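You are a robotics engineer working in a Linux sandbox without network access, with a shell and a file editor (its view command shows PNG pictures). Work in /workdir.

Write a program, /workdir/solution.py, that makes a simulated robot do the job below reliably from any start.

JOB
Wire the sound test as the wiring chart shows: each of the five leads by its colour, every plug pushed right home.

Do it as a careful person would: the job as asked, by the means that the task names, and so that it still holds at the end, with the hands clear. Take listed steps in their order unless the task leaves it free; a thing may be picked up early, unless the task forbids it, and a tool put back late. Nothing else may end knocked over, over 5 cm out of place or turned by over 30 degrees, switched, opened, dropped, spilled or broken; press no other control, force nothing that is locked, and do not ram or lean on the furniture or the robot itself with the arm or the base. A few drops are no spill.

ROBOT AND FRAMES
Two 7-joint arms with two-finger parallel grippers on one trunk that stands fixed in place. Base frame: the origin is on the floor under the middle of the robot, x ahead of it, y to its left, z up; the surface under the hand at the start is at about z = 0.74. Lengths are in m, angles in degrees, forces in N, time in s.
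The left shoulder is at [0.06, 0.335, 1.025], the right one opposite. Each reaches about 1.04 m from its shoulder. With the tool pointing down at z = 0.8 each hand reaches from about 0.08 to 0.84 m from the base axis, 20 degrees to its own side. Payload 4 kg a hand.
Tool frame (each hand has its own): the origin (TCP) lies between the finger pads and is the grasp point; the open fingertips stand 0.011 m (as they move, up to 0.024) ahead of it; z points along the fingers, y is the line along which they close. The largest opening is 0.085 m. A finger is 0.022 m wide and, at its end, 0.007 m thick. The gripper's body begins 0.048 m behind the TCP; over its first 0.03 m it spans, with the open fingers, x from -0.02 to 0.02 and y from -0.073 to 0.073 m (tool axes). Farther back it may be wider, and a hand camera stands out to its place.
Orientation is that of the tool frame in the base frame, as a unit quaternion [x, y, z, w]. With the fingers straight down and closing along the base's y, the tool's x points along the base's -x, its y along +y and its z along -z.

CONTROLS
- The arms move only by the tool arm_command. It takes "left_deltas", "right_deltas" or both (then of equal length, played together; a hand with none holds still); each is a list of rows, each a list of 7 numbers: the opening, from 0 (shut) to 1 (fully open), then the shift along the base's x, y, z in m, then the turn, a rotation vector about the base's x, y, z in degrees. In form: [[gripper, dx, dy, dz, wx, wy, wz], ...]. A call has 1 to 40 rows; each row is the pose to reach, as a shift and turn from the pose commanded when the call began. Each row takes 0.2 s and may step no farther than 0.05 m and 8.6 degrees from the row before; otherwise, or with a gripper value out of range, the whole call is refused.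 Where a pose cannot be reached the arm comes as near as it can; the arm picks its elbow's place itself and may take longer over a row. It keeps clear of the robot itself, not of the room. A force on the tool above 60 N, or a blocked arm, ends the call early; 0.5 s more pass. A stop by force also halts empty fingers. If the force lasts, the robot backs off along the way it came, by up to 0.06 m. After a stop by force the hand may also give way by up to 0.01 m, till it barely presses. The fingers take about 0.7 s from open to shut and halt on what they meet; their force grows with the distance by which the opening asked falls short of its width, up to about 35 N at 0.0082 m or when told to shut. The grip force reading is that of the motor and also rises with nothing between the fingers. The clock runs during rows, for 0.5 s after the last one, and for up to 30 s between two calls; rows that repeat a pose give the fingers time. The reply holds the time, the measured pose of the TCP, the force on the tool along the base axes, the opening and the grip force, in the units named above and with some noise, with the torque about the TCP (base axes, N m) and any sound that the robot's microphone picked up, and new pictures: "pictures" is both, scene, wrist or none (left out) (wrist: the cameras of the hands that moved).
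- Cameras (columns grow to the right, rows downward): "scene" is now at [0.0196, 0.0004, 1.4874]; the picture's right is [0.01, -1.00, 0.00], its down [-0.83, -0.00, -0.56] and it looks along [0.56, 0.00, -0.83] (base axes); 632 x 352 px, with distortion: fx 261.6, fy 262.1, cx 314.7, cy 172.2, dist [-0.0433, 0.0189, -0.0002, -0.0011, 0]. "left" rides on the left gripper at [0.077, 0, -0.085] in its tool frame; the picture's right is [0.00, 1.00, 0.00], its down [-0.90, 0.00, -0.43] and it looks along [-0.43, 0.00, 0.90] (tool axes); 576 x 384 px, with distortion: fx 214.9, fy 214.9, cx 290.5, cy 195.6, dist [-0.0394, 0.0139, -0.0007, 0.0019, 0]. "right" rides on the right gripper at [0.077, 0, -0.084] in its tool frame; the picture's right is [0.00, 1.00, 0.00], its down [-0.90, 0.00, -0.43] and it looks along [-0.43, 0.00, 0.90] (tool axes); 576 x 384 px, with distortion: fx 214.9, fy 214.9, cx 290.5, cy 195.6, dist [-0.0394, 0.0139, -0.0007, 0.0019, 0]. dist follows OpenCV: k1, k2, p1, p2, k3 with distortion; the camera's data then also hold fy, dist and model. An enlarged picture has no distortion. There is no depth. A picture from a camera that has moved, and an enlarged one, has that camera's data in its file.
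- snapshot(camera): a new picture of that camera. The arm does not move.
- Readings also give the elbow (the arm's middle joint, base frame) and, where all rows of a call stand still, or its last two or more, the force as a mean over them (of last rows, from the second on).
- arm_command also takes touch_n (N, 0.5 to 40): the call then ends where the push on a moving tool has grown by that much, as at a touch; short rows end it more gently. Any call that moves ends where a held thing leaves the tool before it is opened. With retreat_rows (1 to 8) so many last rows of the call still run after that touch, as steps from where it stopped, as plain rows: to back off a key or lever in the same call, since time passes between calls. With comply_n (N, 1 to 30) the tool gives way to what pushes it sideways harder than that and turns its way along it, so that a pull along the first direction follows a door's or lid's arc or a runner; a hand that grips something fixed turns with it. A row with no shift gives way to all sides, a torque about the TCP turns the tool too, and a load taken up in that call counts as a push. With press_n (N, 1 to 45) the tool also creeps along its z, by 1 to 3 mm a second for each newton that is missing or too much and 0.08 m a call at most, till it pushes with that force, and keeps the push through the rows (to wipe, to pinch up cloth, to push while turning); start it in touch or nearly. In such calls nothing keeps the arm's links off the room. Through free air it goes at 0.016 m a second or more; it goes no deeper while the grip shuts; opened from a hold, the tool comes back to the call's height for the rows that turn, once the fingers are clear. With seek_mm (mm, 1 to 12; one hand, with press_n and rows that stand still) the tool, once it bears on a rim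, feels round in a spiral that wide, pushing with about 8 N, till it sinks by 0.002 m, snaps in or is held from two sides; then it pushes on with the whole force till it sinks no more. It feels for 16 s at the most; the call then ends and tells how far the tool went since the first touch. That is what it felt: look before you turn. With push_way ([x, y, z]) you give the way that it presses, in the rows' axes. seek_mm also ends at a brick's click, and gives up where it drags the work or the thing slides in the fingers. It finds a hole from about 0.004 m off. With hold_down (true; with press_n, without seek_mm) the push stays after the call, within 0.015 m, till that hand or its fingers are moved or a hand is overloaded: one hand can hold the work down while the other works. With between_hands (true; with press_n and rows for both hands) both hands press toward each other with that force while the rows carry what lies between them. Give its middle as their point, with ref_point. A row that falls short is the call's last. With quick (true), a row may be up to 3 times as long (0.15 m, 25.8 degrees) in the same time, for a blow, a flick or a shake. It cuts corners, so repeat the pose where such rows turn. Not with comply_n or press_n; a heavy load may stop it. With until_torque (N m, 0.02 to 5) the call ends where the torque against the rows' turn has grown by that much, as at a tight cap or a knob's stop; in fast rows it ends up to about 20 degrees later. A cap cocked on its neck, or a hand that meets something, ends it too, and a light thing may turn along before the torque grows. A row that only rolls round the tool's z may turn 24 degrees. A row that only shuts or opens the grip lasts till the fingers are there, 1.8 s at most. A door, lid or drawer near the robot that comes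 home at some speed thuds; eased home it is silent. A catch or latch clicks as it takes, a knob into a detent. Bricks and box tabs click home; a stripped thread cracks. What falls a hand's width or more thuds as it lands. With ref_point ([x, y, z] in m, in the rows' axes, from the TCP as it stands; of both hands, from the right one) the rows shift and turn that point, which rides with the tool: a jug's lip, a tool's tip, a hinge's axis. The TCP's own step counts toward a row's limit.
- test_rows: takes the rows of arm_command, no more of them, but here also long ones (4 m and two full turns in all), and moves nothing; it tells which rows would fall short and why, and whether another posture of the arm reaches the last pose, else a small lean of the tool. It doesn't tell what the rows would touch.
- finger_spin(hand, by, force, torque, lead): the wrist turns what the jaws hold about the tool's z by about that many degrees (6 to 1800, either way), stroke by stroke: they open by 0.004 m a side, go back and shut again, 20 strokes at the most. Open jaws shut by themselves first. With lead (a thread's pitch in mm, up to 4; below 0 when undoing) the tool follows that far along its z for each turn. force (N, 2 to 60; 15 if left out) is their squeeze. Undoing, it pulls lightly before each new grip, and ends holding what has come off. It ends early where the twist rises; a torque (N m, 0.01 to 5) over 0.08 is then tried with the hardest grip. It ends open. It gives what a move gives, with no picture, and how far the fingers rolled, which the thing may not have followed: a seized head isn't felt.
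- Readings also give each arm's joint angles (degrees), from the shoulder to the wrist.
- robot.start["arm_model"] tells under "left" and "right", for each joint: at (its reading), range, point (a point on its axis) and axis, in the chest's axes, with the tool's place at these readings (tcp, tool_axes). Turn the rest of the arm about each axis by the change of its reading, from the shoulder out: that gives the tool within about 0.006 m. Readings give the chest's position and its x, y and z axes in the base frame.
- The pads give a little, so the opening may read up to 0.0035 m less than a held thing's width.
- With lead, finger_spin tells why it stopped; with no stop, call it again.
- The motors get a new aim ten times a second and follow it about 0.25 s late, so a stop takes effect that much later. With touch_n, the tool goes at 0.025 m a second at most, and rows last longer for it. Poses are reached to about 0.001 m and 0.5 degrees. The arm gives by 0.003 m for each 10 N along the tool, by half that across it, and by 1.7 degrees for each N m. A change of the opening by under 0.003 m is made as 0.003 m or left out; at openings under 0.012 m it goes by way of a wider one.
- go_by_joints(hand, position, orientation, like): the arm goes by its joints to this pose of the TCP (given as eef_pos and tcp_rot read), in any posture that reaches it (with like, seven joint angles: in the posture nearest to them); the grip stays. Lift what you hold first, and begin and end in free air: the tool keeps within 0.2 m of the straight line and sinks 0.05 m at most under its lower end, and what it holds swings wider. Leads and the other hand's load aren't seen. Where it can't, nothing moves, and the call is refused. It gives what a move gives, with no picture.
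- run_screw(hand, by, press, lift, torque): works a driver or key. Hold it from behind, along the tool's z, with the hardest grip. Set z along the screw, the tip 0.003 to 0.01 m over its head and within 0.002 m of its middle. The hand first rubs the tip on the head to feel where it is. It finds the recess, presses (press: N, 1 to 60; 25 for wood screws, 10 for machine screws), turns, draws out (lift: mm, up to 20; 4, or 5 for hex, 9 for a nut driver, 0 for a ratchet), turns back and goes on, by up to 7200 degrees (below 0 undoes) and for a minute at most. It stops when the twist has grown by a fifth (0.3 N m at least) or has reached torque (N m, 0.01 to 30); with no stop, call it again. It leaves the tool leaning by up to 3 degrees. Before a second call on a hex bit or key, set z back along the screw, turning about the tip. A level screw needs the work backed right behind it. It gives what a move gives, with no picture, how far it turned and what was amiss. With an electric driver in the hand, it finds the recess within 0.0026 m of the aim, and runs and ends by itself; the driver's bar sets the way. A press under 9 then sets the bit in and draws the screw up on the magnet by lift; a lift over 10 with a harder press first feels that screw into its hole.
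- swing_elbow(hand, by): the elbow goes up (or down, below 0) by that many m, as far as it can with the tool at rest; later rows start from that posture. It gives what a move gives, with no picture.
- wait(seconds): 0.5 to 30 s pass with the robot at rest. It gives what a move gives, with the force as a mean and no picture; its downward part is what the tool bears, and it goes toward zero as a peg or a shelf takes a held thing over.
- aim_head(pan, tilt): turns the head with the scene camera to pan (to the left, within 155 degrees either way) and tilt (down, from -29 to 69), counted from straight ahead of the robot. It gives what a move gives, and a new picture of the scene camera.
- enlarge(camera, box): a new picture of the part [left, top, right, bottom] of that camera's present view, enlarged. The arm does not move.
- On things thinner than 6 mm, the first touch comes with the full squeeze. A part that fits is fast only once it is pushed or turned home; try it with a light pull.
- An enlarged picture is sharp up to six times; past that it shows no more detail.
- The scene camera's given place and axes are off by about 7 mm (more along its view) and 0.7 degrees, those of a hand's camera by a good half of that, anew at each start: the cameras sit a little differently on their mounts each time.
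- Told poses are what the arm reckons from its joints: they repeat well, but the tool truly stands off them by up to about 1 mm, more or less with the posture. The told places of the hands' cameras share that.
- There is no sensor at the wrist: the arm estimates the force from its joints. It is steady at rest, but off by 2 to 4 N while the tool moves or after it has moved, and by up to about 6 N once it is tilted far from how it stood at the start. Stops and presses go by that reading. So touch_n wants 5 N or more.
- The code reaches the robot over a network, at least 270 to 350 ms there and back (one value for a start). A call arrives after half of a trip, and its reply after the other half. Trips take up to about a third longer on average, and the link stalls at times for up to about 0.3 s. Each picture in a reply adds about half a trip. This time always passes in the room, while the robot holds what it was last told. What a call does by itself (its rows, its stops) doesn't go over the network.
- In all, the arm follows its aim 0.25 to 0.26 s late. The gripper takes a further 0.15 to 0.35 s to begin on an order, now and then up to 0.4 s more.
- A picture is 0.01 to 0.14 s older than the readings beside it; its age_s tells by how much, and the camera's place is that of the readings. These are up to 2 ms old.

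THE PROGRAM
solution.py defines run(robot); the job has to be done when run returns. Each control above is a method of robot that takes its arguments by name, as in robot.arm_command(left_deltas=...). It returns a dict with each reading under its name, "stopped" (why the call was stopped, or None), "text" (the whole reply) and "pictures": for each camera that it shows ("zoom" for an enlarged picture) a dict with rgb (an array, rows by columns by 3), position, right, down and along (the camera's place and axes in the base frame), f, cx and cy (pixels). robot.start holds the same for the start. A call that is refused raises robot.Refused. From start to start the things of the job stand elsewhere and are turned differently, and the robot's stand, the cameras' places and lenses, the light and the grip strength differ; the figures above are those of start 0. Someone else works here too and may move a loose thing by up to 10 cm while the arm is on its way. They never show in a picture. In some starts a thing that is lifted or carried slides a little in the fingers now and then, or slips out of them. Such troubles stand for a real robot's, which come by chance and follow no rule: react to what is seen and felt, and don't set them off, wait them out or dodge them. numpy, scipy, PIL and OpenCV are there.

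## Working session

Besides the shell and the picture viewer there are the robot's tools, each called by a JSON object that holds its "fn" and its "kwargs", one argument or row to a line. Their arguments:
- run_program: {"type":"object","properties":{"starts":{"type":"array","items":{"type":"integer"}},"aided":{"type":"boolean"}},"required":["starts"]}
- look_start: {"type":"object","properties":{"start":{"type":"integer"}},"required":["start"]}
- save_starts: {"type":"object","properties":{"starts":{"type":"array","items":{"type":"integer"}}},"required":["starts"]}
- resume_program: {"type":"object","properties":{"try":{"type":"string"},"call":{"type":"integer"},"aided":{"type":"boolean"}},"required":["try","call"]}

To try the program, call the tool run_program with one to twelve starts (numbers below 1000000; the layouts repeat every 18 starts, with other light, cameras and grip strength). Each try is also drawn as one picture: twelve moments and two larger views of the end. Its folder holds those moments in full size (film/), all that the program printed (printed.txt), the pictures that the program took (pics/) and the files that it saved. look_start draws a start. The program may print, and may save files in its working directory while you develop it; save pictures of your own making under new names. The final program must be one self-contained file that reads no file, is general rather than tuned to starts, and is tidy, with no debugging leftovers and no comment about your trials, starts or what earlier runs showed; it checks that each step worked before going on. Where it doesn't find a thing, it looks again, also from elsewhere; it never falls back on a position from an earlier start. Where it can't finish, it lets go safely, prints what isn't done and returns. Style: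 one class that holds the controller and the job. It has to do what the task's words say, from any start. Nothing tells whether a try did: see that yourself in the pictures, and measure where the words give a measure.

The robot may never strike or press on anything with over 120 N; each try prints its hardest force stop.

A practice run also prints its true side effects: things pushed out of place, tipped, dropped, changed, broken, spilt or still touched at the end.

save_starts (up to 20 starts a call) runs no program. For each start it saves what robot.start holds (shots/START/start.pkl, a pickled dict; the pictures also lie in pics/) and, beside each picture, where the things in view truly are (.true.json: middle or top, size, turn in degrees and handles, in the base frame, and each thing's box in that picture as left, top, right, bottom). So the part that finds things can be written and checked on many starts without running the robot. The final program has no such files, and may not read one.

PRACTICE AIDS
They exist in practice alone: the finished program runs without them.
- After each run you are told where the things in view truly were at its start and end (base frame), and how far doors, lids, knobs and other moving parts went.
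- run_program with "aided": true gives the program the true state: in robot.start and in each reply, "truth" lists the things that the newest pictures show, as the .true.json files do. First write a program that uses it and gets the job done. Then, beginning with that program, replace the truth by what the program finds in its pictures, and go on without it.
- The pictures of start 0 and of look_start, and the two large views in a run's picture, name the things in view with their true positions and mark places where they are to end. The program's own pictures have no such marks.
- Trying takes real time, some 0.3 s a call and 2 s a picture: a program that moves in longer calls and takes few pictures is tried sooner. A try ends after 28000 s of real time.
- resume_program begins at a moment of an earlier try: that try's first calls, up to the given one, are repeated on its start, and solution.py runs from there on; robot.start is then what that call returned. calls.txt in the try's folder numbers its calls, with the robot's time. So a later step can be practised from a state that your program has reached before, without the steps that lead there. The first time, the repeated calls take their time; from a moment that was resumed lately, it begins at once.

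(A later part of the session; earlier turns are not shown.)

```bash
cd /workdir && cat src/b_job.py
```

```text
class Unfinished(Exception):
    """The job cannot go on."""


class SoundTest:
    def __init__(self, robot):
        self.robot = robot
        self.reading = dict(robot.start)
        self.grip = {hand: 1.0 for hand in HANDS}
        self.plain = {camera: make_view(picture) for camera, picture in robot.start["pictures"].items()}
        self.tool_at_plain = {hand: self.pose(hand) for hand in HANDS}
        self.mount = {camera: np.zeros(6) for camera in self.plain}
        self.sockets = {}
        self.row = self.chart = self.cloud = self.cloud_colours = None
        self.wired = set()
        self.moves, self.failures = [0] * len(SOCKET_ROW), [0] * len(SOCKET_ROW)

    # ------------------------------------------------------------ moving

    def pose(self, hand):
        return (np.array(self.reading[hand + "_eef_pos"], float),
                Rotation.from_quat(self.reading[hand + "_tcp_rot"]).as_matrix())

    def rows(self, hand, poses, step):
        """Rows that lead from where the hand is through the poses, and rest on the last."""
        start, start_axes = at, axes = self.pose(hand)
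        rows = []
        for goal, goal_axes in poses:
            swing = Rotation.from_matrix(goal_axes @ axes.T).as_rotvec(degrees=True)
            count = int(max(np.linalg.norm(goal - at) / step, np.linalg.norm(swing) / 7.5)) + 1
            for share in np.arange(1, count + 1) / count:
                turned = Rotation.from_rotvec(swing * share, degrees=True) * Rotation.from_matrix(axes @ start_axes.T)
                rows.append([self.grip[hand], *(at + (goal - at) * share - start), *turned.as_rotvec(degrees=True)])
            at, axes = goal, goal_axes
        return np.array(rows + rows[-1:] * 2)

    def command(self, rows, **options):
        self.reading = self.robot.arm_command(**{hand + "_deltas": np.asarray(rows[hand], float).tolist() for hand in rows},
                                              **options)
        return self.reading

    def move(self, hand, *poses, step=0.045, **options):
        """Lead one hand through the poses; tells whether it got to the last one."""
        for pose in poses[:-1]:
            if len(self.rows(hand, poses, step)) <= 40:
                break
            if not self.move(hand, pose, step=step):
                return False
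            poses = poses[1:]
        rows = self.rows(hand, poses, step)
        while len(rows) > 40:
            if self.command({hand: rows[:36]})["stopped"]:
                return False
            rows = self.rows(hand, poses, step)
        stopped = self.command({hand: rows}, **options)["stopped"]
        return not stopped and np.linalg.norm(self.pose(hand)[0] - poses[-1][0]) < 0.005

    def set_gap(self, hand, gap):
        self.grip[hand] = gap / FULL_OPENING
        return self.command({hand: [[self.grip[hand], 0, 0, 0, 0, 0, 0]]})[hand + "_finger_gap"]

    def park(self, hand):
        """Take the hand up and aside, from where its camera overlooks the leads."""
        at, axes = self.pose(hand)
        if self.row is None:
            goal = np.array([0.36, 0.40 * SIDE[hand], 1.0]), tool_axes(0, 0)
        else:
            goal = (np.array([self.row[0] - 0.15, 0.55 * self.row[1] + 0.33 * SIDE[hand], 1.0]),
                    turn("x", -33 * SIDE[hand]) @ tool_axes(0, 0))
        if np.linalg.norm(at - goal[0]) > 0.015:
            self.grip[hand] = 1.0 if at[2] > BENCH + 0.08 else self.grip[hand]
            rise = [(np.array([at[0] - 0.01, at[1], TRAVEL_HEIGHT]), axes)] if at[2] < TRAVEL_HEIGHT - 0.01 else []
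            self.move(hand, *rise, goal)

    # ------------------------------------------------------------ looking

    def look(self, camera, points):
        """An enlarged view of the points."""
        plain = self.plain[camera]
        if camera in HANDS:
            (then, axes_then), (now, axes_now) = self.tool_at_plain[camera], self.pose(camera)
            change = axes_now @ axes_then.T
            plain = SimpleNamespace(**{**vars(plain), "origin": now + change @ (plain.origin - then),
                                       "axes": plain.axes @ change.T})
        uv = project(remounted(plain, self.mount[camera]), np.reshape(points, (-1, 3)))
        size = np.array(plain.rgb.shape[1::-1])
        half = np.maximum(np.ptp(uv, axis=0) / 2 + 2, size / 12)
        middle = np.clip((uv.min(0) + uv.max(0)) / 2, 0, size)
        box = np.clip([middle - half, middle + half], 0, size).round().astype(int).ravel().tolist()
        return remounted(make_view(self.robot.enlarge(camera=camera, box=box)["pictures"]["zoom"]), self.mount[camera])

    def on_bench(self, out, left, height=0.0):
        """The points that lie out from the panel, left of its middle and over the bench."""
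        x, y, yaw = self.row
        return grid(np.array([x, y, BENCH + height]), -heading(yaw), heading(yaw + 90), out, left)

    def find_instruments(self):
        for pan, tilt in ((0, 50), (0, 42), (12, 48), (-12, 48), (0, 58)):
            self.reading = self.robot.aim_head(pan=pan, tilt=tilt)
            self.plain["scene"] = make_view(self.reading["pictures"]["scene"])
            self.row = find_socket_row(self.plain["scene"])
            if self.row is None:
                continue
            self.chart = read_chart(self.look("scene", [self.on_bench([-0.15, -0.3], [-0.3, 0.3], height)
                                                         for height in (0.08, 0.32)]))
            if self.chart is not None:
                return
        raise Unfinished("the sockets or the wiring chart were not found")

    def calibrate(self, hand):
        """Look at the sockets from several sides, to learn their places and how this hand's camera sits."""
        views = []
        for shift in (0.0, 0.04):
            for yaw, pitch, distance, height, left in LOOKS_AT_SOCKETS:
                yaw = self.row[2] + yaw * SIDE[hand]
                aim = self.on_bench([0], [(left + shift) * SIDE[hand]], height)[0, 0]
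                self.move(hand, (aim - distance * heading(yaw), tool_axes(yaw, pitch)), pictures="wrist")
                views.append(make_view(self.reading["pictures"][hand]))
            fit = fit_mount(views, self.row)
            if fit is not None and fit[3] < 0.0005 and (fit[2] >= 2).sum() >= 5:
                self.mount[hand], self.sockets[hand] = fit[:2]
                return
        raise Unfinished(f"the {hand} hand's camera could not make out the sockets")

    def calibrate_head(self):
        sockets = (self.sockets["left"] + self.sockets["right"]) / 2
        yaw = yaw_of(SOCKET_ROW @ (sockets - sockets.mean(0))) - 90
        row = (*(sockets - row_points(0, 0, yaw)).mean(0)[:2], yaw)
        self.mount["scene"][:3] = self.plain["scene"].axes @ np.array([row[0] - self.row[0], row[1] - self.row[1], 0])
        self.row = row
        first = self.mount["scene"]
        fit = fit_mount([self.look("scene", self.on_bench([-0.04, 0.04], [-0.32, 0.3], SOCKET_HEIGHT))], row, True)
        if fit is not None:
            self.mount["scene"] = first + fit[0]

    def overlook(self):
        for hand in HANDS:
            self.park(hand)
        area = self.on_bench(np.linspace(-0.01, 0.26, 4), np.linspace(-0.40, 0.33, 4))
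        ground = self.on_bench(np.arange(0.04, 0.26, 0.01), np.arange(-0.35, 0.28, 0.01))
        return [add_colour_maps(self.look(camera, area), ground) for camera in ("scene", *HANDS)]

    def prepare(self):
        for hand in HANDS:
            self.park(hand)
        self.find_instruments()
        for hand in HANDS:
            self.calibrate(hand)
            self.park(hand)
        self.calibrate_head()

    def in_panel(self, points):
        """Points as (out from the panel, to the left of its middle)."""
        return ((points - [*self.row[:2], 0]) @ turn("z", self.row[2]))[..., :2] * [-1, 1]

    def survey(self):
        """Look over the bench: check the seated plugs, map the cords, and give the loose plugs with their sockets."""
        views = self.overlook()
        for socket in sorted(self.wired):
            body = self.on_bench(np.arange(0.008, 0.025, 0.004), SOCKET_ROW[socket] + np.array([-0.003, 0.003]), SOCKET_HEIGHT)
            if filled(views, body)[COLOURS.index(self.chart[socket])].mean() < 0.4:
                self.wired.discard(socket)
        self.map_cords(views)
        return [plug for colour in COLOURS for plug in self.loose_plugs(views, colour)]

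    def map_cords(self, views):
        cloud, colours = carve(views, (self.on_bench(np.arange(0.008, 0.27, 0.002), np.arange(-0.42, 0.32, 0.0015), height)
                                       for height in np.arange(0.002, 0.058, 0.002)))
        out, left = self.in_panel(cloud).T
        shade = (colours == COLOURS.index("black")) & (out < 0.05)
        for socket in self.wired:
            shade &= np.abs(left - SOCKET_ROW[socket]) > 0.008
        self.cloud, self.cloud_colours = cloud[~shade], colours[~shade]

    def loose_plugs(self, views, colour):
        """The plugs of one lead that are not seated, each with its socket and the lanes that seating it will cover."""
        pair = [k for k, wanted in enumerate(self.chart) if wanted == colour]
        sockets = [k for k in pair if k not in self.wired]
        found = []
        for height in HALF_WIDTH + np.arange(0, 0.043, 0.007):
            if sum(likeness > 0.75 for likeness, _, _ in found) < len(sockets):
                points = self.on_bench(np.arange(0.008, 0.27, 0.001), np.arange(-0.42, 0.32, 0.001), height)
                image = filled(views, points)[COLOURS.index(colour)]
                if height > 0.02:
                    image[:45] = 0
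                found = best_plugs(found + search_plugs(image, points, len(sockets)), len(sockets))
        found.sort(key=lambda plug: -self.in_panel(plug[1])[1])
        if 0 < len(found) < len(sockets):
            sockets.sort(key=lambda k: abs(SOCKET_ROW[k] - self.in_panel(found[0][1])[1]))
        plugs = []
        for socket, (_, middle, yaw) in zip(sockets, found):
            bend = self.in_panel(middle - 0.2 * heading(yaw))
            if len(sockets) == 2:
                lanes = [(np.array([HALF_LENGTH, SOCKET_ROW[socket]]), bend)]
            else:
                lanes = [(np.array([HALF_LENGTH, SOCKET_ROW[k]]), np.array([0.2, SOCKET_ROW[pair].mean()])) for k in pair]
            plug = SimpleNamespace(colour=colour, middle=middle, yaw=yaw, socket=socket, bend=bend, lanes=lanes,
                                   places=self.in_panel(middle + np.outer([0.02, 0, -0.02], heading(yaw))),
                                   moves=self.moves[socket], failures=self.failures[socket])
            plug.free = plan_grasp(plug, self.cloud, self.cloud_colours).entry is None
            plugs.append(plug)
        return plugs

    # ------------------------------------------------------------ handling plugs

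    def holds_plug(self, hand):
        return abs(self.reading[hand + "_finger_gap"] - 2 * HALF_WIDTH) < 0.0025

    def withdraw(self, hand):
        """Open a little and rise along the fingers, clear of the cords."""
        self.set_gap(hand, 0.022)
        at, axes = self.pose(hand)
        self.move(hand, (at - axes[:, 2] * max(0.04, BENCH + 0.095 - at[2]), axes), step=0.02)

    def inspect(self, hand, plug):
        """Look at a lying plug closely, if need be from two sides; gives its middle and axes, or None if it is not there."""
        axes, frame = tool_axes(plug.yaw, GRASP_PITCH), turn("z", plug.yaw)
        hover = tcp_over(plug.middle, plug.yaw, plug.middle[2] - HALF_WIDTH - BENCH) - 0.078 * axes[:, 2]
        around = grid(plug.middle, frame[:, 0], frame[:, 1], np.linspace(-0.045, 0.035, 9), np.linspace(-0.04, 0.04, 9))
        self.grip[hand] = GRASP_GAP / FULL_OPENING
        views = []
        for poses in ([(hover + 0.04 * UP, axes), (hover, axes)], [(hover + frame @ [0.005, 0.04 * SIDE[hand], 0.02], axes)]):
            if not self.move(hand, *poses):
                return None
            views.append(add_colour_maps(self.look(hand, around), around))
            middle, fitted, match = fit_plug(views, plug.colour, plug.middle, frame, (0.003, 0.003, 0.001, 3, 3, 6))
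            if match > 0.75:
                break
        return (middle, fitted) if match > 0.4 and np.linalg.norm(middle - plug.middle) < 0.009 else None

    def pick(self, hand, plug):
        """Grasp a plug and lift it; gives its middle and its heading in the tool's axes, or None."""
        seen = self.inspect(hand, plug)
        if seen is None:
            return None
        middle, frame = seen
        plug.middle, plug.yaw = middle, yaw_of(frame[:, 0])
        grasp = plan_grasp(plug, self.cloud, self.cloud_colours)
        axes, ahead, left = tool_axes(plug.yaw, GRASP_PITCH), heading(plug.yaw), heading(plug.yaw + 90)
        place = middle + grasp.shift * ahead
        tips = max(grasp.tips, middle[2] - HALF_WIDTH - BENCH)

        def over(offset, height):
            return tcp_over(place, plug.yaw, tips) + offset * left - axes[:, 2] * (height - tips), axes

        top = middle[2] + HALF_WIDTH + 0.001 - BENCH
        if grasp.entry is None:
            self.grip[hand] = grasp.gap / FULL_OPENING
            self.move(hand, over(grasp.offset, top + 0.06), over(grasp.offset, top + 0.002), step=0.02)
        else:
            self.set_gap(hand, 0)
            self.move(hand, over(grasp.entry, 0.07), over(grasp.entry, top + 0.008), step=0.02)
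            self.move(hand, over(grasp.entry, top), over(grasp.offset, top), step=0.004, touch_n=10)
            self.set_gap(hand, grasp.gap)
        if not self.move(hand, over(grasp.offset, tips), step=0.004, touch_n=8):
            self.move(hand, (self.pose(hand)[0] + 0.001 * UP, axes))
        if abs(grasp.offset) > 0.001:
            self.move(hand, (self.pose(hand)[0] - 0.8 * grasp.offset * left, axes))
        self.set_gap(hand, 0)
        if not self.holds_plug(hand):
            self.withdraw(hand)
            return None
        at, axes = self.pose(hand)
        hold = SimpleNamespace(colour=plug.colour, middle=(middle - at) @ axes * [1, 0, 1], ahead=unit(frame[:, 0] @ axes * [1, 0, 1]))
        if grasp.over_pin:
            self.move(hand, (at + 0.002 * UP - 0.025 * ahead, axes), step=0.008)
        return hold

    def held_level(self, hold, middle, yaw):
        """The tool's pose that has the held plug level at middle, heading toward yaw."""
        axes = tool_axes(yaw, np.degrees(np.arctan2(hold.ahead[2], -hold.ahead[0])))
        return middle - axes @ hold.middle, axes

    def carry(self, hand, hold, middle, yaw):
        """Carry the plug over the cords and down to middle; tells whether it is still held."""
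        at, axes = self.pose(hand)
        if self.holds_plug(hand):
            self.move(hand, (at + UP * (CARRY_HEIGHT - (at + axes @ hold.middle)[2]), axes),
                      self.held_level(hold, np.array([*middle[:2], CARRY_HEIGHT]), yaw),
                      self.held_level(hold, middle, yaw), step=0.018)
        return self.holds_plug(hand)

    def lay_down(self, hand, hold, spot):
        middle = self.on_bench([spot[0]], [spot[1]], HALF_WIDTH)[0, 0]
        if self.carry(hand, hold, middle + 0.015 * UP, self.row[2]):
            self.move(hand, self.held_level(hold, middle, self.row[2]), step=0.004, touch_n=6)
        self.withdraw(hand)

    def check_hold(self, hand, hold):
        """Look how the plug sits between the fingers and correct hold; tells whether it is fit to be pushed."""
        at, axes = self.pose(hand)
        middle, ahead, left = at + axes @ hold.middle, axes @ hold.ahead, axes[:, 1]
        view = self.look(hand, grid(middle, ahead, left, [-0.045, 0.06], [-0.02, 0.02]))
        add_colour_maps(view, grid(middle, ahead, left, np.linspace(-0.04, -0.025, 4), np.linspace(-0.025, 0.025, 11)))
        middle, frame, match = fit_held_plug(view, hold.colour, middle, np.c_[ahead, left, np.cross(ahead, left)])
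        if match < 0.55:
            return False
        hold.middle, hold.ahead = (middle - at) @ axes, unit(frame[:, 0] @ axes * [1, 0, 1])
        return (hold.middle[2] < FINGERTIP + 0.003 and -0.014 < hold.middle[0] < 0.003
                and -2 < np.degrees(np.arctan2(hold.ahead[2], -hold.ahead[0])) < 28)

    def seat(self, hand, hold, socket):
        """Push the held plug home; tells whether it is fast there. If not, it is left in front of the socket."""
        yaw, inward = self.row[2], heading(self.row[2])
        home = self.sockets[hand][socket] - HALF_LENGTH * inward
        before = home - (PIN[hold.colour] + 0.016) * inward
        if not self.carry(hand, hold, before, yaw):
            return False
        for force in (22, 30):
            if not self.check_hold(hand, hold):
                return False
            self.move(hand, self.held_level(hold, before + 0.014 * inward, yaw), step=0.005)
            if not self.holds_plug(hand):
                return False
            snapped = "snap" in self.command({hand: np.zeros((5, 7))}, press_n=force, seek_mm=4, push_way=inward.tolist())["text"]
            at = self.pose(hand)[0]
            short = (self.held_level(hold, home, yaw)[0] - at) @ inward
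            self.command({hand: np.tile([0, *(-0.0025 * inward), 0, 0, 0], (3, 1))})
            follows = (at - self.pose(hand)[0]) @ inward
            log('SEAT', hold.colour, socket, 'snap', snapped, 'short', round(short * 1000, 1), 'follows', round(follows * 1000, 1), 'off', np.round((at - self.held_level(hold, home, yaw)[0]) * 1000, 1))
            if snapped and follows < 0.0016 and short < 0.003:
                return True
            at, axes = self.pose(hand)
            self.move(hand, (at - inward * max(0.008, PIN[hold.colour] + 0.008 - short), axes),
                      self.held_level(hold, before, yaw), step=0.005)
            if not self.holds_plug(hand):
                return False
        return False

    # ------------------------------------------------------------ the job

    def wire(self):
        self.prepare()
        for _ in range(20):
            plugs = self.survey()
            if len(self.wired) == len(SOCKET_ROW):
                return
            if not plugs:
                raise Unfinished("no loose plug is to be seen")
            cords = self.in_panel(self.cloud[self.cloud[:, 2] > BENCH + 0.005])
            plug, spot = choose_step(plugs, cords)
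            goal = SOCKET_ROW[plug.socket] if spot is None else spot[1]
            hand = "left" if self.on_bench([0], [(goal + plug.places[1, 1]) / 2])[0, 0, 1] > 0 else "right"
            hold = self.pick(hand, plug)
            if hold is None:
                self.failures[plug.socket] += 1
            elif spot is not None:
                self.moves[plug.socket] += 1
                self.lay_down(hand, hold, spot)
            elif self.seat(hand, hold, plug.socket):
                self.wired.add(plug.socket)
                self.withdraw(hand)
            else:
                self.failures[plug.socket] += 1
                self.lay_down(hand, hold, plug.places[1])
        raise Unfinished("too many attempts failed")


def run(robot):
    SoundTest(robot).wire()
```

```bash
cd /workdir && cat src/y_dev.py src/z_dev.py build.sh sumlog.py; ls runs; nproc; free -g
```

```text
_choose, _fit, _plan = choose_step, fit_plug, plan_grasp
def choose_step(plugs, cords):
    p, spot = _choose(plugs, cords)
    log('  loose:', *[f"{q.colour}{q.socket}({q.places[1,0]*1000:.0f},{q.places[1,1]*1000:.0f},{q.yaw:.0f}{'' if q.free else ' COVERED'})" for q in plugs])
    log('STEP', JOB.k, p.colour, p.socket, 'stage at' if spot is not None else 'seat', spot)
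    return p, spot
def fit_plug(views, colour, middle, axes, spread, *a, **k):
    r = _fit(views, colour, middle, axes, spread, *a, **k)
    if k.get('gripped'): JOB.match = round(r[2], 2); return r
    JOB.nf += 1; dump(f'fit{JOB.k}_{JOB.nf}', ([bare(v) for v in views], colour, middle, axes, spread, r, JOB.robot.truth))
    log('FIT', colour, 'mid', r[0], 'moved', np.round((r[0] - middle) @ axes * 1000, 1), 'rot', np.round(Rotation.from_matrix(axes.T @ r[1]).as_rotvec(degrees=True), 1), 'match', round(r[2], 2), JOB.true(colour, r[0]))
    return r
class Dev(SoundTest):
    k = nf = 0
    def true(s, colour, near):
        T = [t for t in (s.robot.truth or []) if t['name'] == colour + ' plug']
        if not T: return ''
        t = min(T, key=lambda t: np.linalg.norm(t['centre'] - near)); y = t['yaw'] + 90
        return f"true-est {np.round((t['centre'] - heading(y) * (PIN[colour] - .01) / 2 - near) * 1000, 1)} yaw {y} tilt {t.get('tilt')}"
    def overlook(s, *a):
        v = super().overlook(*a); s.k += 1; s.nf = 0
        dump(f'survey{s.k}', (s.row, s.mount, s.sockets, [bare(x) for x in v], set(s.wired), s.chart))
        return v
    def survey(s, *a):
        w = set(s.wired); r = super().survey(*a)
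        if w != s.wired: log('WIRED CHANGED', w, s.wired)
        return r
    def pick(s, hand, plug):
        h = super().pick(hand, plug)
        g = _plan(plug, s.cloud, s.cloud_colours)
        log('PICK', hand, 'ok' if h else 'FAILED', *[f'{k}={v if v is None else round(float(v) * 1000, 1)}' for k, v in vars(g).items()]); return h
    def look(s, *a):
        s.lastview = super().look(*a); return s.lastview
    def check_hold(s, hand, hold):
        at, axes = s.pose(hand); was = SimpleNamespace(**vars(hold)); s.inhold = True
        ok = super().check_hold(hand, hold); s.inhold = False; s.nf += 1
        log('HOLD', ok, 'match', s.match, 'slid', np.round(axes @ (hold.middle - was.middle) * 1000, 1), 'tilt %.1f' % np.degrees(np.arcsin((axes @ hold.ahead)[2])), np.round(hold.middle * 1000, 1), s.true(hold.colour, at + axes @ hold.middle))
        dump(f'hold{s.k}_{s.nf}', (bare(s.lastview), was, at, axes, s.robot.truth, at)); return ok
def run(robot):
    global JOB
    JOB = Dev(Proxy(robot)); t0 = time.time()
    try: JOB.wire()
    except Exception: log(traceback.format_exc()); print(traceback.format_exc()[-300:])
    print('wired', len(JOB.wired), 'rounds', JOB.k, 'real', round(time.time() - t0))


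# ================= DEV =================
import pickle, time, traceback
LOG = open('log.txt', 'w')
np.set_printoptions(precision=4, suppress=True, linewidth=200)
def log(*a): print(*a, file=LOG, flush=True)
def dump(name, obj): pickle.dump(obj, open(name + '.pkl', 'wb'))
def bare(v): return SimpleNamespace(**{k: x for k, x in vars(v).items() if k not in ('maps', 'light')})
class Proxy:
    def __init__(s, r): s.r = r; s.start = r.start; s.Refused = r.Refused; s.n = 0; s.truth = None
    def __getattr__(s, name):
        def call(**kw):
            rep = getattr(s.r, name)(**kw); s.n += 1
            s.truth = rep.get('truth', s.truth)
            opt = {k: (len(v) if k.endswith('deltas') else v) for k, v in kw.items()}
            hs = [h for h in HANDS if h + '_deltas' in kw]
            extra = [l[:160] for l in rep['text'].split('\n') if not l.startswith(('left', 'right', 'chest', 'head', 't:'))] if name != 'enlarge' else ''
            log(f'    #{s.n} {name} {opt} t={rep.get("t")}', *[f"p{rep[h+'_eef_pos']} F{rep[h+'_force']} gap {rep[h+'_finger_gap']}" for h in hs], extra or '')
            return rep
        return call
#!/bin/bash
cd /workdir
if [ "$1" = final ]; then cat src/a_head.py src/b_job.py > solution.py; else cat src/a_head.py src/b_job.py src/z_dev.py "$@" > solution.py; fi
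python3 -m py_compile solution.py && wc -l solution.py
import sys,re
for d in sys.argv[1:]:
    print('==',d); out=[]; L=open(d+'/log.txt').read().split('\n')
    for l in L:
        if l.startswith('STEP'):
            w=l.split(); out.append(f"\n{w[1]}:{w[2]}{w[3]}"+(' stage'+''.join(w[6:]) if w[4]=='stage' else ''))
        elif l.startswith('FIT'):
            m=float(re.search(r'match (\S+)',l)[1]); mv=re.search(r'moved (\[.*?\])',l)[1]
            if m<.8 or max(abs(float(x)) for x in mv[1:-1].split())>3.5: out.append(f' FIT {m} {mv}')
        elif l.startswith('PICK'):
            room=float(re.search(r'room=(\S+)',l)[1])
            if 'FAILED' in l or room<20 or 'tips=4' in l or 'over_pin=1' in l: out.append(' '+l)
        elif l.startswith('HOLD'):
            sl=[float(x) for x in re.search(r'slid \[(.*?)\]',l)[1].split()]; t=float(re.search(r'tilt (\S+)',l)[1])
            if 'False' in l or max(map(abs,sl))>2.5 or abs(t)>4.5: out.append(' '+l)
        elif l.startswith('SEAT'):
            if 'False' in l: out.append(' '+l)
            else: out.append(' ok'+re.sub(r'\s+',' ',l.split('off')[1]))
        elif l.startswith('    #'):
            if ('stopped' in l and 'it sank' not in l) or 'thud' in l or 'short' in l: out.append(' '+re.sub(r"\{.*?\}| F\[.*?\]",'',l.strip())[:230])
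        elif l and not l.startswith('  loose'): out.append('\n'+l[:200])
    print(re.sub(r'(ok \[[^\]]*\]|stage\S*)\n',r'\1 | ',''.join(out).strip()))
002_start0
003_start0
003_start1
003_start2
003_start3
003_start4
003_start5
003_start6
003_start7
003_start8
004_start10
004_start11
004_start12
004_start13
004_start14
004_start15
004_start16
004_start17
004_start9
005_start0
005_start10
005_start3
005_start6
006_start0
007_start0
007_start3
007_start9
008_start0
009_start1
009_start2
009_start3
009_start4
2
               total        used        free      shared  buff/cache   available
Mem:               3           0           3           0           0           3
Swap:              0           0           0
```

```bash
cd /workdir && python3 sumlog.py runs/008_start0 runs/009_start*; cat t_cloud.py t_job.py t_sv.py; ls runs/009_start1 | head -80; df -h /workdir | tail -1
```

```text
== runs/008_start0
exec(open('t_sv.py').read().split("if __name__")[0])
COL={'red':(0,0,255),'black':(160,160,160),'yellow':(0,255,255),'blue':(255,80,0),'green':(0,200,0)}
ims=[]
raw='-r' in sys.argv
for d in [a for a in sys.argv[1:] if a[0]!='-']:
    S=pickle.load(open(d,'rb')); row,mount,sockets,views=S[:4]; views=maps(row,views)
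    pts=bench(row,np.arange(0.008,.27,.001),np.arange(-.42,.32,.001),HALF_WIDTH)
    F=filled(views,pts)
    found={c:search_plugs(F[k],pts,sum(S[5][i]==c and i not in S[4] for i in range(10))) for k,c in enumerate(COLOURS)}
    P,C=carve(views,(bench(row,np.arange(0.008,.27,.002),np.arange(-.42,.32,.0015),h) for h in np.arange(.002,.058,.002)))
    print(d,{c:[round(p[0],2) for p in f] for c,f in found.items() if f})
    im=np.zeros((335,740,3),np.uint8)
    px=lambda p:(int((row[1]+.32-p[1])*1000),int((row[0]-p[0])*1000))
    for o in SOCKET_ROW: im[:270:4,int((.32-o)*1000)]=90
    for p,c in zip(P,C):
        h=p[2]-BENCH; cv2.circle(im,px(p),1,(np.array(COL[COLOURS[c]],float)*min(1,.4+h/.06)).tolist(),-1)
        if .05<row[0]-p[0]<.14: im[int(332-h*1000)-1:int(332-h*1000)+1,min(739,px(p)[0])]=COL[COLOURS[c]]
    for c,f in found.items():
        for l,m,y in f: cv2.arrowedLine(im,px(m),px(m+.03*heading(y)),(255,255,255),1)
    cv2.putText(im,d[5:],(4,14),0,.45,(255,255,255))
    if raw: ims.append(views[0].rgb[...,::-1])
    ims.append(im)
cv2.imwrite('tmp/m.png',mosaic(ims,2))
exec(open('t_sv.py').read().split("if __name__")[0]); exec(open('src/b_job.py').read())
log=print
def load(f):
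    S=pickle.load(open(f,'rb')); j=SoundTest.__new__(SoundTest); j.row,j.mount,j.sockets=S[:3]; j.wired=set(S[4]); j.chart=S[5]
    j.moves,j.failures=[0]*10,[0]*10; V=maps(j.row,S[3]); j.overlook=lambda *a:V; j.views=V
    return j
COL={'red':(0,0,255),'black':(160,160,160),'yellow':(0,255,255),'blue':(255,80,0),'green':(0,200,0)}
def section(j,p,name):
    im=np.zeros((560,330,3),np.uint8); L=(j.cloud-p.middle)@turn('z',p.yaw)*1000
    for (x,y,z),c in sorted(zip(L.tolist(),j.cloud_colours),key=lambda t:t[0][2]):
        if abs(y)<41 and abs(x)<42:
            cv2.circle(im,(int(165-y*4),int(170-x*4)),2,(np.array(COL[COLOURS[c]],float)*min(1,.5+z/60)).tolist(),-1)
            if abs(x+z*.18+2)<13: cv2.circle(im,(int(165-y*4),int(530-z*4)),2,COL[COLOURS[c]],-1)
    cv2.rectangle(im,(165-26,170-60),(165+26,170+60),(255,255,255)); cv2.rectangle(im,(165-26,530-26),(165+26,530+26),(255,255,255))
    cv2.putText(im,name,(4,14),0,.45,(255,255,255)); return im
if __name__=='__main__':
    ims=[]
    for a in sys.argv[1:]:
        f,s=a.split(':'); j=load(f); P=j.survey()
        for p in P:
            if p.socket==int(s): ims.append(section(j,p,a[5:].replace('survey','').replace('.pkl',''))); print(a,p.middle*1000,p.yaw,{k:(v if v is None else round(float(v)*1000,1)) for k,v in vars(plan_grasp(p,j.cloud,j.cloud_colours)).items()})
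    cv2.imwrite('tmp/m.png',mosaic(ims,5))
exec(open('src/a_head.py').read())
import pickle,glob,json,time,sys
np.set_printoptions(precision=1,suppress=True,linewidth=200)
def bench(row,out,left,h=0): return grid(np.array([row[0],row[1],BENCH+h]),-heading(row[2]),heading(row[2]+90),out,left)
def maps(row,views):
    g=bench(row,np.arange(0.04, 0.26, 0.01), np.arange(-0.35, 0.28, 0.01)).reshape(-1,3)
    return [add_colour_maps(v,g) for v in views]
def mosaic(ims,cols):
    H=max(i.shape[0] for i in ims);W=max(i.shape[1] for i in ims)
    M=np.zeros(((len(ims)+cols-1)//cols*H,cols*W,3),np.uint8)
    for k,i in enumerate(ims): M[k//cols*H:k//cols*H+i.shape[0],k%cols*W:k%cols*W+i.shape[1]]=i
    return M
if __name__=='__main__':
    ims=[]
    for d in sys.argv[1:]:
        row,mount,sockets,views=pickle.load(open(d,'rb'))[:4]
        ims+=[views[0].rgb[...,::-1]]+[v.rgb[::-1,::-1,::-1] for v in views[1:]]
        print([ (v.rgb.shape,v.focal[0]) for v in views])
    cv2.imwrite('tmp/m.png',mosaic(ims,3))
calls.txt
film
film.png
fit10_1.pkl
fit11_1.pkl
fit12_1.pkl
fit13_1.pkl
fit13_2.pkl
fit14_1.pkl
fit15_1.pkl
fit16_1.pkl
fit17_1.pkl
fit18_1.pkl
fit19_1.pkl
fit1_1.pkl
fit20_1.pkl
fit2_1.pkl
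fit3_1.pkl
fit4_1.pkl
fit5_1.pkl
fit6_1.pkl
fit7_1.pkl
fit8_1.pkl
fit9_1.pkl
hold10_2.pkl
hold12_2.pkl
hold1_2.pkl
hold2_2.pkl
hold4_2.pkl
hold5_2.pkl
hold6_2.pkl
hold8_2.pkl
hold9_2.pkl
log.txt
pics
printed.txt
solution.py
survey1.pkl
survey10.pkl
survey11.pkl
survey12.pkl
survey13.pkl
survey14.pkl
survey15.pkl
survey16.pkl
survey17.pkl
survey18.pkl
survey19.pkl
survey2.pkl
survey20.pkl
survey3.pkl
survey4.pkl
survey5.pkl
survey6.pkl
survey7.pkl
survey8.pkl
survey9.pkl
/dev/vda        252G  2.2G   79G   3% /Traceback (most recent call last):
  File "/workdir/sumlog.py", line 11, in <module>
    room=float(re.search(r'room=(\S+)',l)[1])
ValueError: could not convert string to float: '0.03,'
```

```bash
cd /workdir && python3 sumlog.py runs/009_start*; python3 t_cloud.py -r runs/009_start1/survey1.pkl runs/009_start3/survey1.pkl runs/009_start2/survey1.pkl
```

```text
== runs/009_start1
1:red3 ok [ 1.2 -0.2 1.4] | 2:green9 ok [1.5 0.3 1.8] | 3:black2 stage[0.0950.16] | 4:red0 ok [ 2. -0. 1.4] | 5:black2 ok [1.1 0. 0.9] | 6:black1 ok [1. 0. 1.9] | 7:blue6 stage[0.08-0.065] #120 arm_command  t=237.5 p[0.536, -0.0877, 0.7685] gap 0.0135 ["stopped in row 5 (right hand): the force on the tool changed by as much as was asked; the commanded pose now lies on the row's line, as far along as the tool go"]
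8:blue5 ok [1.2 1.4 1.5] | 9:yellow4 ok [1.4 0.7 1.3] | 10:blue6 ok [1.8 0.8 0.8] | 11:green7 stage[0.095-0.245] PICK right ok shift=-2.0 offset=-2.0 gap=22.0 entry=-3.0 room=9.0 tips=4.8 over_pin=0.0 #185 arm_command  t=357.2 p[0.5192, -0.2672, 0.7831] gap 0.0135 ["stopped in row 2 (right hand): the force on the tool changed by as much as was asked; the commanded pose now lies on the row's line, as far along as the tool go"]
12:green7 FIT 0.86 [ 5.9 -1.   3.3] PICK right ok shift=-6.0 offset=0.0 gap=26.0 entry=None room=30.0 tips=4.8 over_pin=1000.0 HOLD False match 0.95 slid [-2.3 -1.   3.4] tilt 6.8 [-5.2 -1.1 17.4] true-est [-1.6  1.1  1.5] yaw 0.0 tilt 99 #201 arm_command  t=389.5 p[0.526, -0.2681, 0.7785] gap 0.0135 ["stopped in row 3 (right hand): the force on the tool changed by as much as was asked; the commanded pose now lies on the row's line, as far along as the tool go"]
13:yellow8 FIT 0.38 [-6.2  1.3 -0.3] FIT 0.44 [-7.4  1.3  1.5] #216 arm_command  t=416.4 p[0.5362, -0.2769, 0.7789] gap 0.018 ["stopped in row 3 (right hand): the force on the tool changed by as much as was asked; the commanded pose now lies on the row's line, as far along as the tool go"] PICK right FAILED shift=2.0 offset=0.0 gap=18.0 entry=24.0 room=0.1 tips=4.8 over_pin=1000.0
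14:yellow8 #231 arm_command  t=441.2 p[0.5382, -0.2769, 0.7788] gap 0.0219 ["stopped in row 4 (right hand): the force on the tool changed by as much as was asked; the commanded pose now lies on the row's line, as far along as the tool go"] PICK right FAILED shift=2.0 offset=2.0 gap=22.0 entry=3.0 room=8.6 tips=4.8 over_pin=0.0
15:yellow8 #247 arm_command  t=467.6 p[0.5378, -0.2766, 0.779] gap 0.0219 ["stopped in row 3 (right hand): the force on the tool changed by as much as was asked; the commanded pose now lies on the row's line, as far along as the tool go"] PICK right FAILED shift=2.0 offset=2.0 gap=22.0 entry=3.0 room=8.3 tips=4.8 over_pin=0.0
16:yellow8 #263 arm_command  t=493.8 p[0.5395, -0.2767, 0.7787] gap 0.0219 ["stopped in row 4 (right hand): the force on the tool changed by as much as was asked; the commanded pose now lies on the row's line, as far along as the tool go"] PICK right FAILED shift=2.0 offset=2.0 gap=22.0 entry=0.0 room=12.3 tips=4.8 over_pin=0.0
17:yellow8 #279 arm_command  t=520.7 p[0.5396, -0.2777, 0.7789] gap 0.0219 ["stopped in row 4 (right hand): the force on the tool changed by as much as was asked; the commanded pose now lies on the row's line, as far along as the tool go"] PICK right FAILED shift=2.0 offset=2.0 gap=22.0 entry=1.0 room=10.7 tips=4.8 over_pin=0.0
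18:yellow8 #295 arm_command  t=547.7 p[0.5339, -0.2783, 0.779] gap 0.0219 ["stopped in row 4 (right hand): the force on the tool changed by as much as was asked; the commanded pose now lies on the row's line, as far along as the tool go"] PICK right FAILED shift=-2.0 offset=2.0 gap=22.0 entry=3.0 room=9.0 tips=4.8 over_pin=1000.0
19:yellow8 #311 arm_command  t=574.6 p[0.5383, -0.279, 0.7789] gap 0.0219 ["stopped in row 3 (right hand): the force on the tool changed by as much as was asked; the commanded pose now lies on the row's line, as far along as the tool go"] PICK right FAILED shift=2.0 offset=2.0 gap=22.0 entry=1.0 room=10.8 tips=4.8 over_pin=0.0
20:yellow8 #327 arm_command  t=601.6 p[0.5342, -0.2832, 0.7788] gap 0.0219 ["stopped in row 3 (right hand): the force on the tool changed by as much as was asked; the commanded pose now lies on the row's line, as far along as the tool go"] PICK right FAILED shift=-2.0 offset=2.0 gap=22.0 entry=4.0 room=7.7 tips=4.8 over_pin=1000.0
Traceback (most recent call last):
  File "solution.py", line 989, in run
    try: JOB.wire()
         ~~~~~~~~^^
  File "solution.py", line 922, in wire
    raise Unfinished("too many attempts failed")
<run_path>.Unfinished: too many attempts failed
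== runs/009_start2
1:green9 ok [1.1 0.2 2. ] | 2:red3 ok [1. 0.4 2. ] | 3:yellow8 ok [1. 0.4 1.7] | 4:green7 ok [1.1 0.9 1.7] | 5:blue6 stage[0.065-0.065] | 6:blue5 ok [1.7 0.2 1.3] | 7:yellow4 ok [1.5 0. 1.4] | 8:blue6 ok [0.8 1. 1.7] | 9:red0 stage[0.0650.165] #152 arm_command  t=292.5 p[0.5009, 0.2428, 0.769] gap 0.0136 ["stopped in row 5 (left hand): the force on the tool changed by as much as was asked; the commanded pose now lies on the row's line, as far along as the tool got"]
10:black2 FIT 0.97 [-5.3  0.2  0.4] ok [0.5 0.5 1.5] | 11:black1 FIT 0.97 [-6.8  0.6  0.3] ok [-0.1 0.6 1.9] | 12:red0 ok [0.4 0.8 2.2]
== runs/009_start3
1:yellow8 ok [1. 0.8 1.6] | 2:green7 ok [0.4 0.5 2.7] | 3:green9 ok [ 1.3 -0.2 2.5] | 4:red3 ok [1.8 0.4 1.7] | 5:black2 ok [0.8 0.4 1.9] | 6:blue6 stage[0.11-0.125] | 7:blue5 ok [1.1 1. 2.3] | 8:yellow4 PICK right ok shift=2.0 offset=2.0 gap=22.0 entry=4.0 room=8.2 tips=4.8 over_pin=0.0 ok [0.8 0.7 1.7] | 9:blue6 ok [0.6 0.7 1.9] | 10:red0 stage[0.0650.225] | 11:black1 stage[0.0650.165] PICK left FAILED shift=-2.0 offset=2.0 gap=22.0 entry=10.0 room=1.6 tips=4.8 over_pin=1000.0
12:black1 stage[0.0650.165] FIT 0.97 [ 6.3 -2.1 -1. ] PICK left ok shift=-2.0 offset=-2.0 gap=22.0 entry=-11.0 room=0.7 tips=4.8 over_pin=1000.0
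13:red0 ok [ 0.9 -0.2 2.5] | 14:black1 FIT 0.67 [-2.9  0.4 -1. ] HOLD True match 0.57 slid [-4.6  1.7  3. ] tilt 9.3 [-0.3  1.7 15. ] true-est [ 3.9 -1.  -1.4] yaw 0.0 tilt 89 SEAT black 1 snap False short 19.2 follows 0.4 off [-19.2  -1.3   1.3] HOLD False match 0.62 slid [-4.2 -0.1  0.8] tilt -4.9 [ 3.4  1.6 12.8] true-est [ 7.3 -1.5 -3.4] yaw 0.0 tilt 80 #233 arm_command  t=467.9 p[0.4735, 0.1561, 0.7662] gap 0.0137 ["stopped in row 4 (left hand): the force on the tool changed by as much as was asked; the commanded pose now lies on the row's line, as far along as the tool got"]
15:black1 SEAT black 1 snap False short 17.6 follows 0.2 off [-17.6  -0.3   0.6] HOLD True match 0.9 slid [ 1.9  0.  -3.6] tilt -8.6 [-5.7  0.6 22.9] true-est [ 0.1 -0.2  0.6] yaw 0.0 tilt 82 ok [6.3 0.1 1.9]
== runs/009_start4
1:yellow8 ok [0.6 0.2 2.1] | 2:green7 ok [0.9 0.5 2.7] | 3:green9 ok [0.9 0.5 2. ] | 4:red3 ok [ 1. -0.1 0.7] | 5:blue6 stage[0.095-0.065] #91 arm_command  t=187.1 p[0.4716, -0.0374, 0.7679] gap 0.0136 ["stopped in row 5 (right hand): the force on the tool changed by as much as was asked; the commanded pose now lies on the row's line, as far along as the tool go"]
6:blue5 ok [ 0.2 -0.2 1.3] | 7:yellow4 PICK right ok shift=2.0 offset=-2.0 gap=22.0 entry=-3.0 room=8.7 tips=4.8 over_pin=0.0 ok [1.2 0.5 1.9] | 8:blue6 ok [0.8 0.8 2. ] | 9:red0 stage[0.0650.165] | 10:black2 ok [0.4 0. 2. ] | 11:black1 ok [ 0.6 -0.3 2.2] | 12:red0 ok [ 1.3 -0.4 0.9]
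runs/009_start1/survey1.pkl {'red': [0.96, 0.93], 'black': [0.96, 0.94], 'yellow': [0.93, 0.91], 'blue': [0.94, 0.94], 'green': [0.97, 0.97]}
runs/009_start3/survey1.pkl {'red': [0.91, 0.89], 'black': [0.92, 0.75], 'yellow': [0.9, 0.9], 'blue': [0.91, 0.91], 'green': [0.94, 0.92]}
runs/009_start2/survey1.pkl {'red': [0.93, 0.91], 'black': [0.91, 0.85], 'yellow': [0.88, 0.87], 'blue': [0.92, 0.91], 'green': [0.97, 0.95]}
```

View /workdir/tmp/m.png

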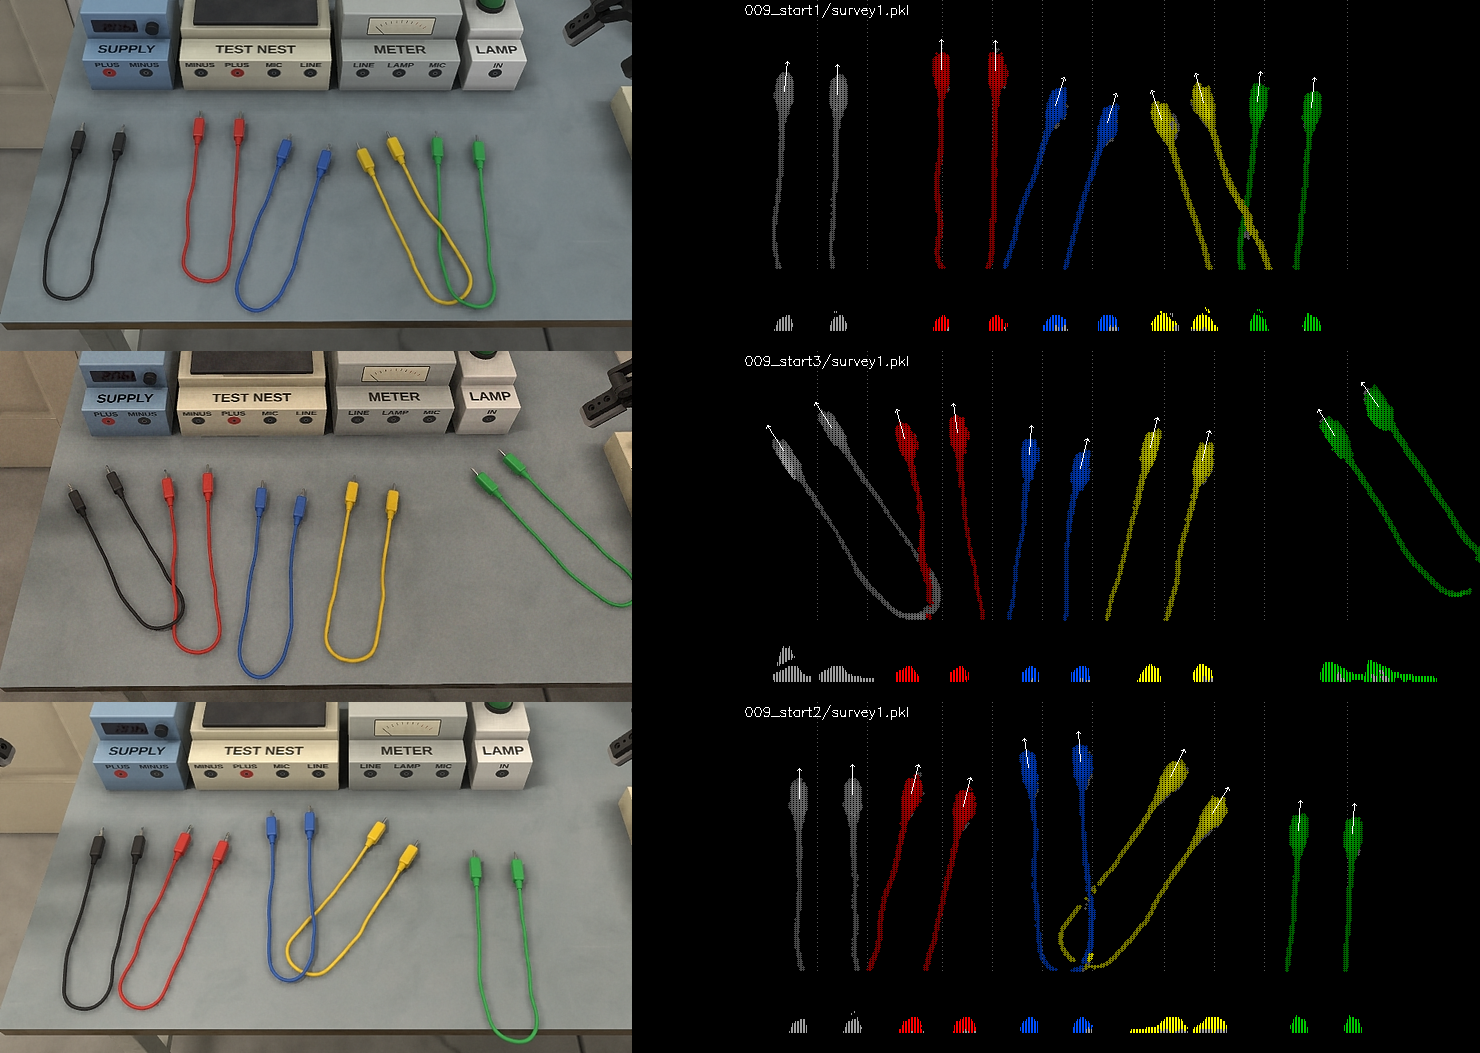

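```bash
cd /workdir && python3 t_cloud.py -r runs/009_start1/survey9.pkl runs/009_start1/survey11.pkl runs/009_start1/survey12.pkl runs/009_start1/survey14.pkl
```

```text
runs/009_start1/survey9.pkl {'yellow': [0.94, 0.91], 'blue': [0.96], 'green': [0.95]}
runs/009_start1/survey11.pkl {'yellow': [0.85], 'green': [0.89]}
runs/009_start1/survey12.pkl {'green': [0.68]}
runs/009_start1/survey14.pkl {'yellow': [0.93], 'green': [0.87]}
```

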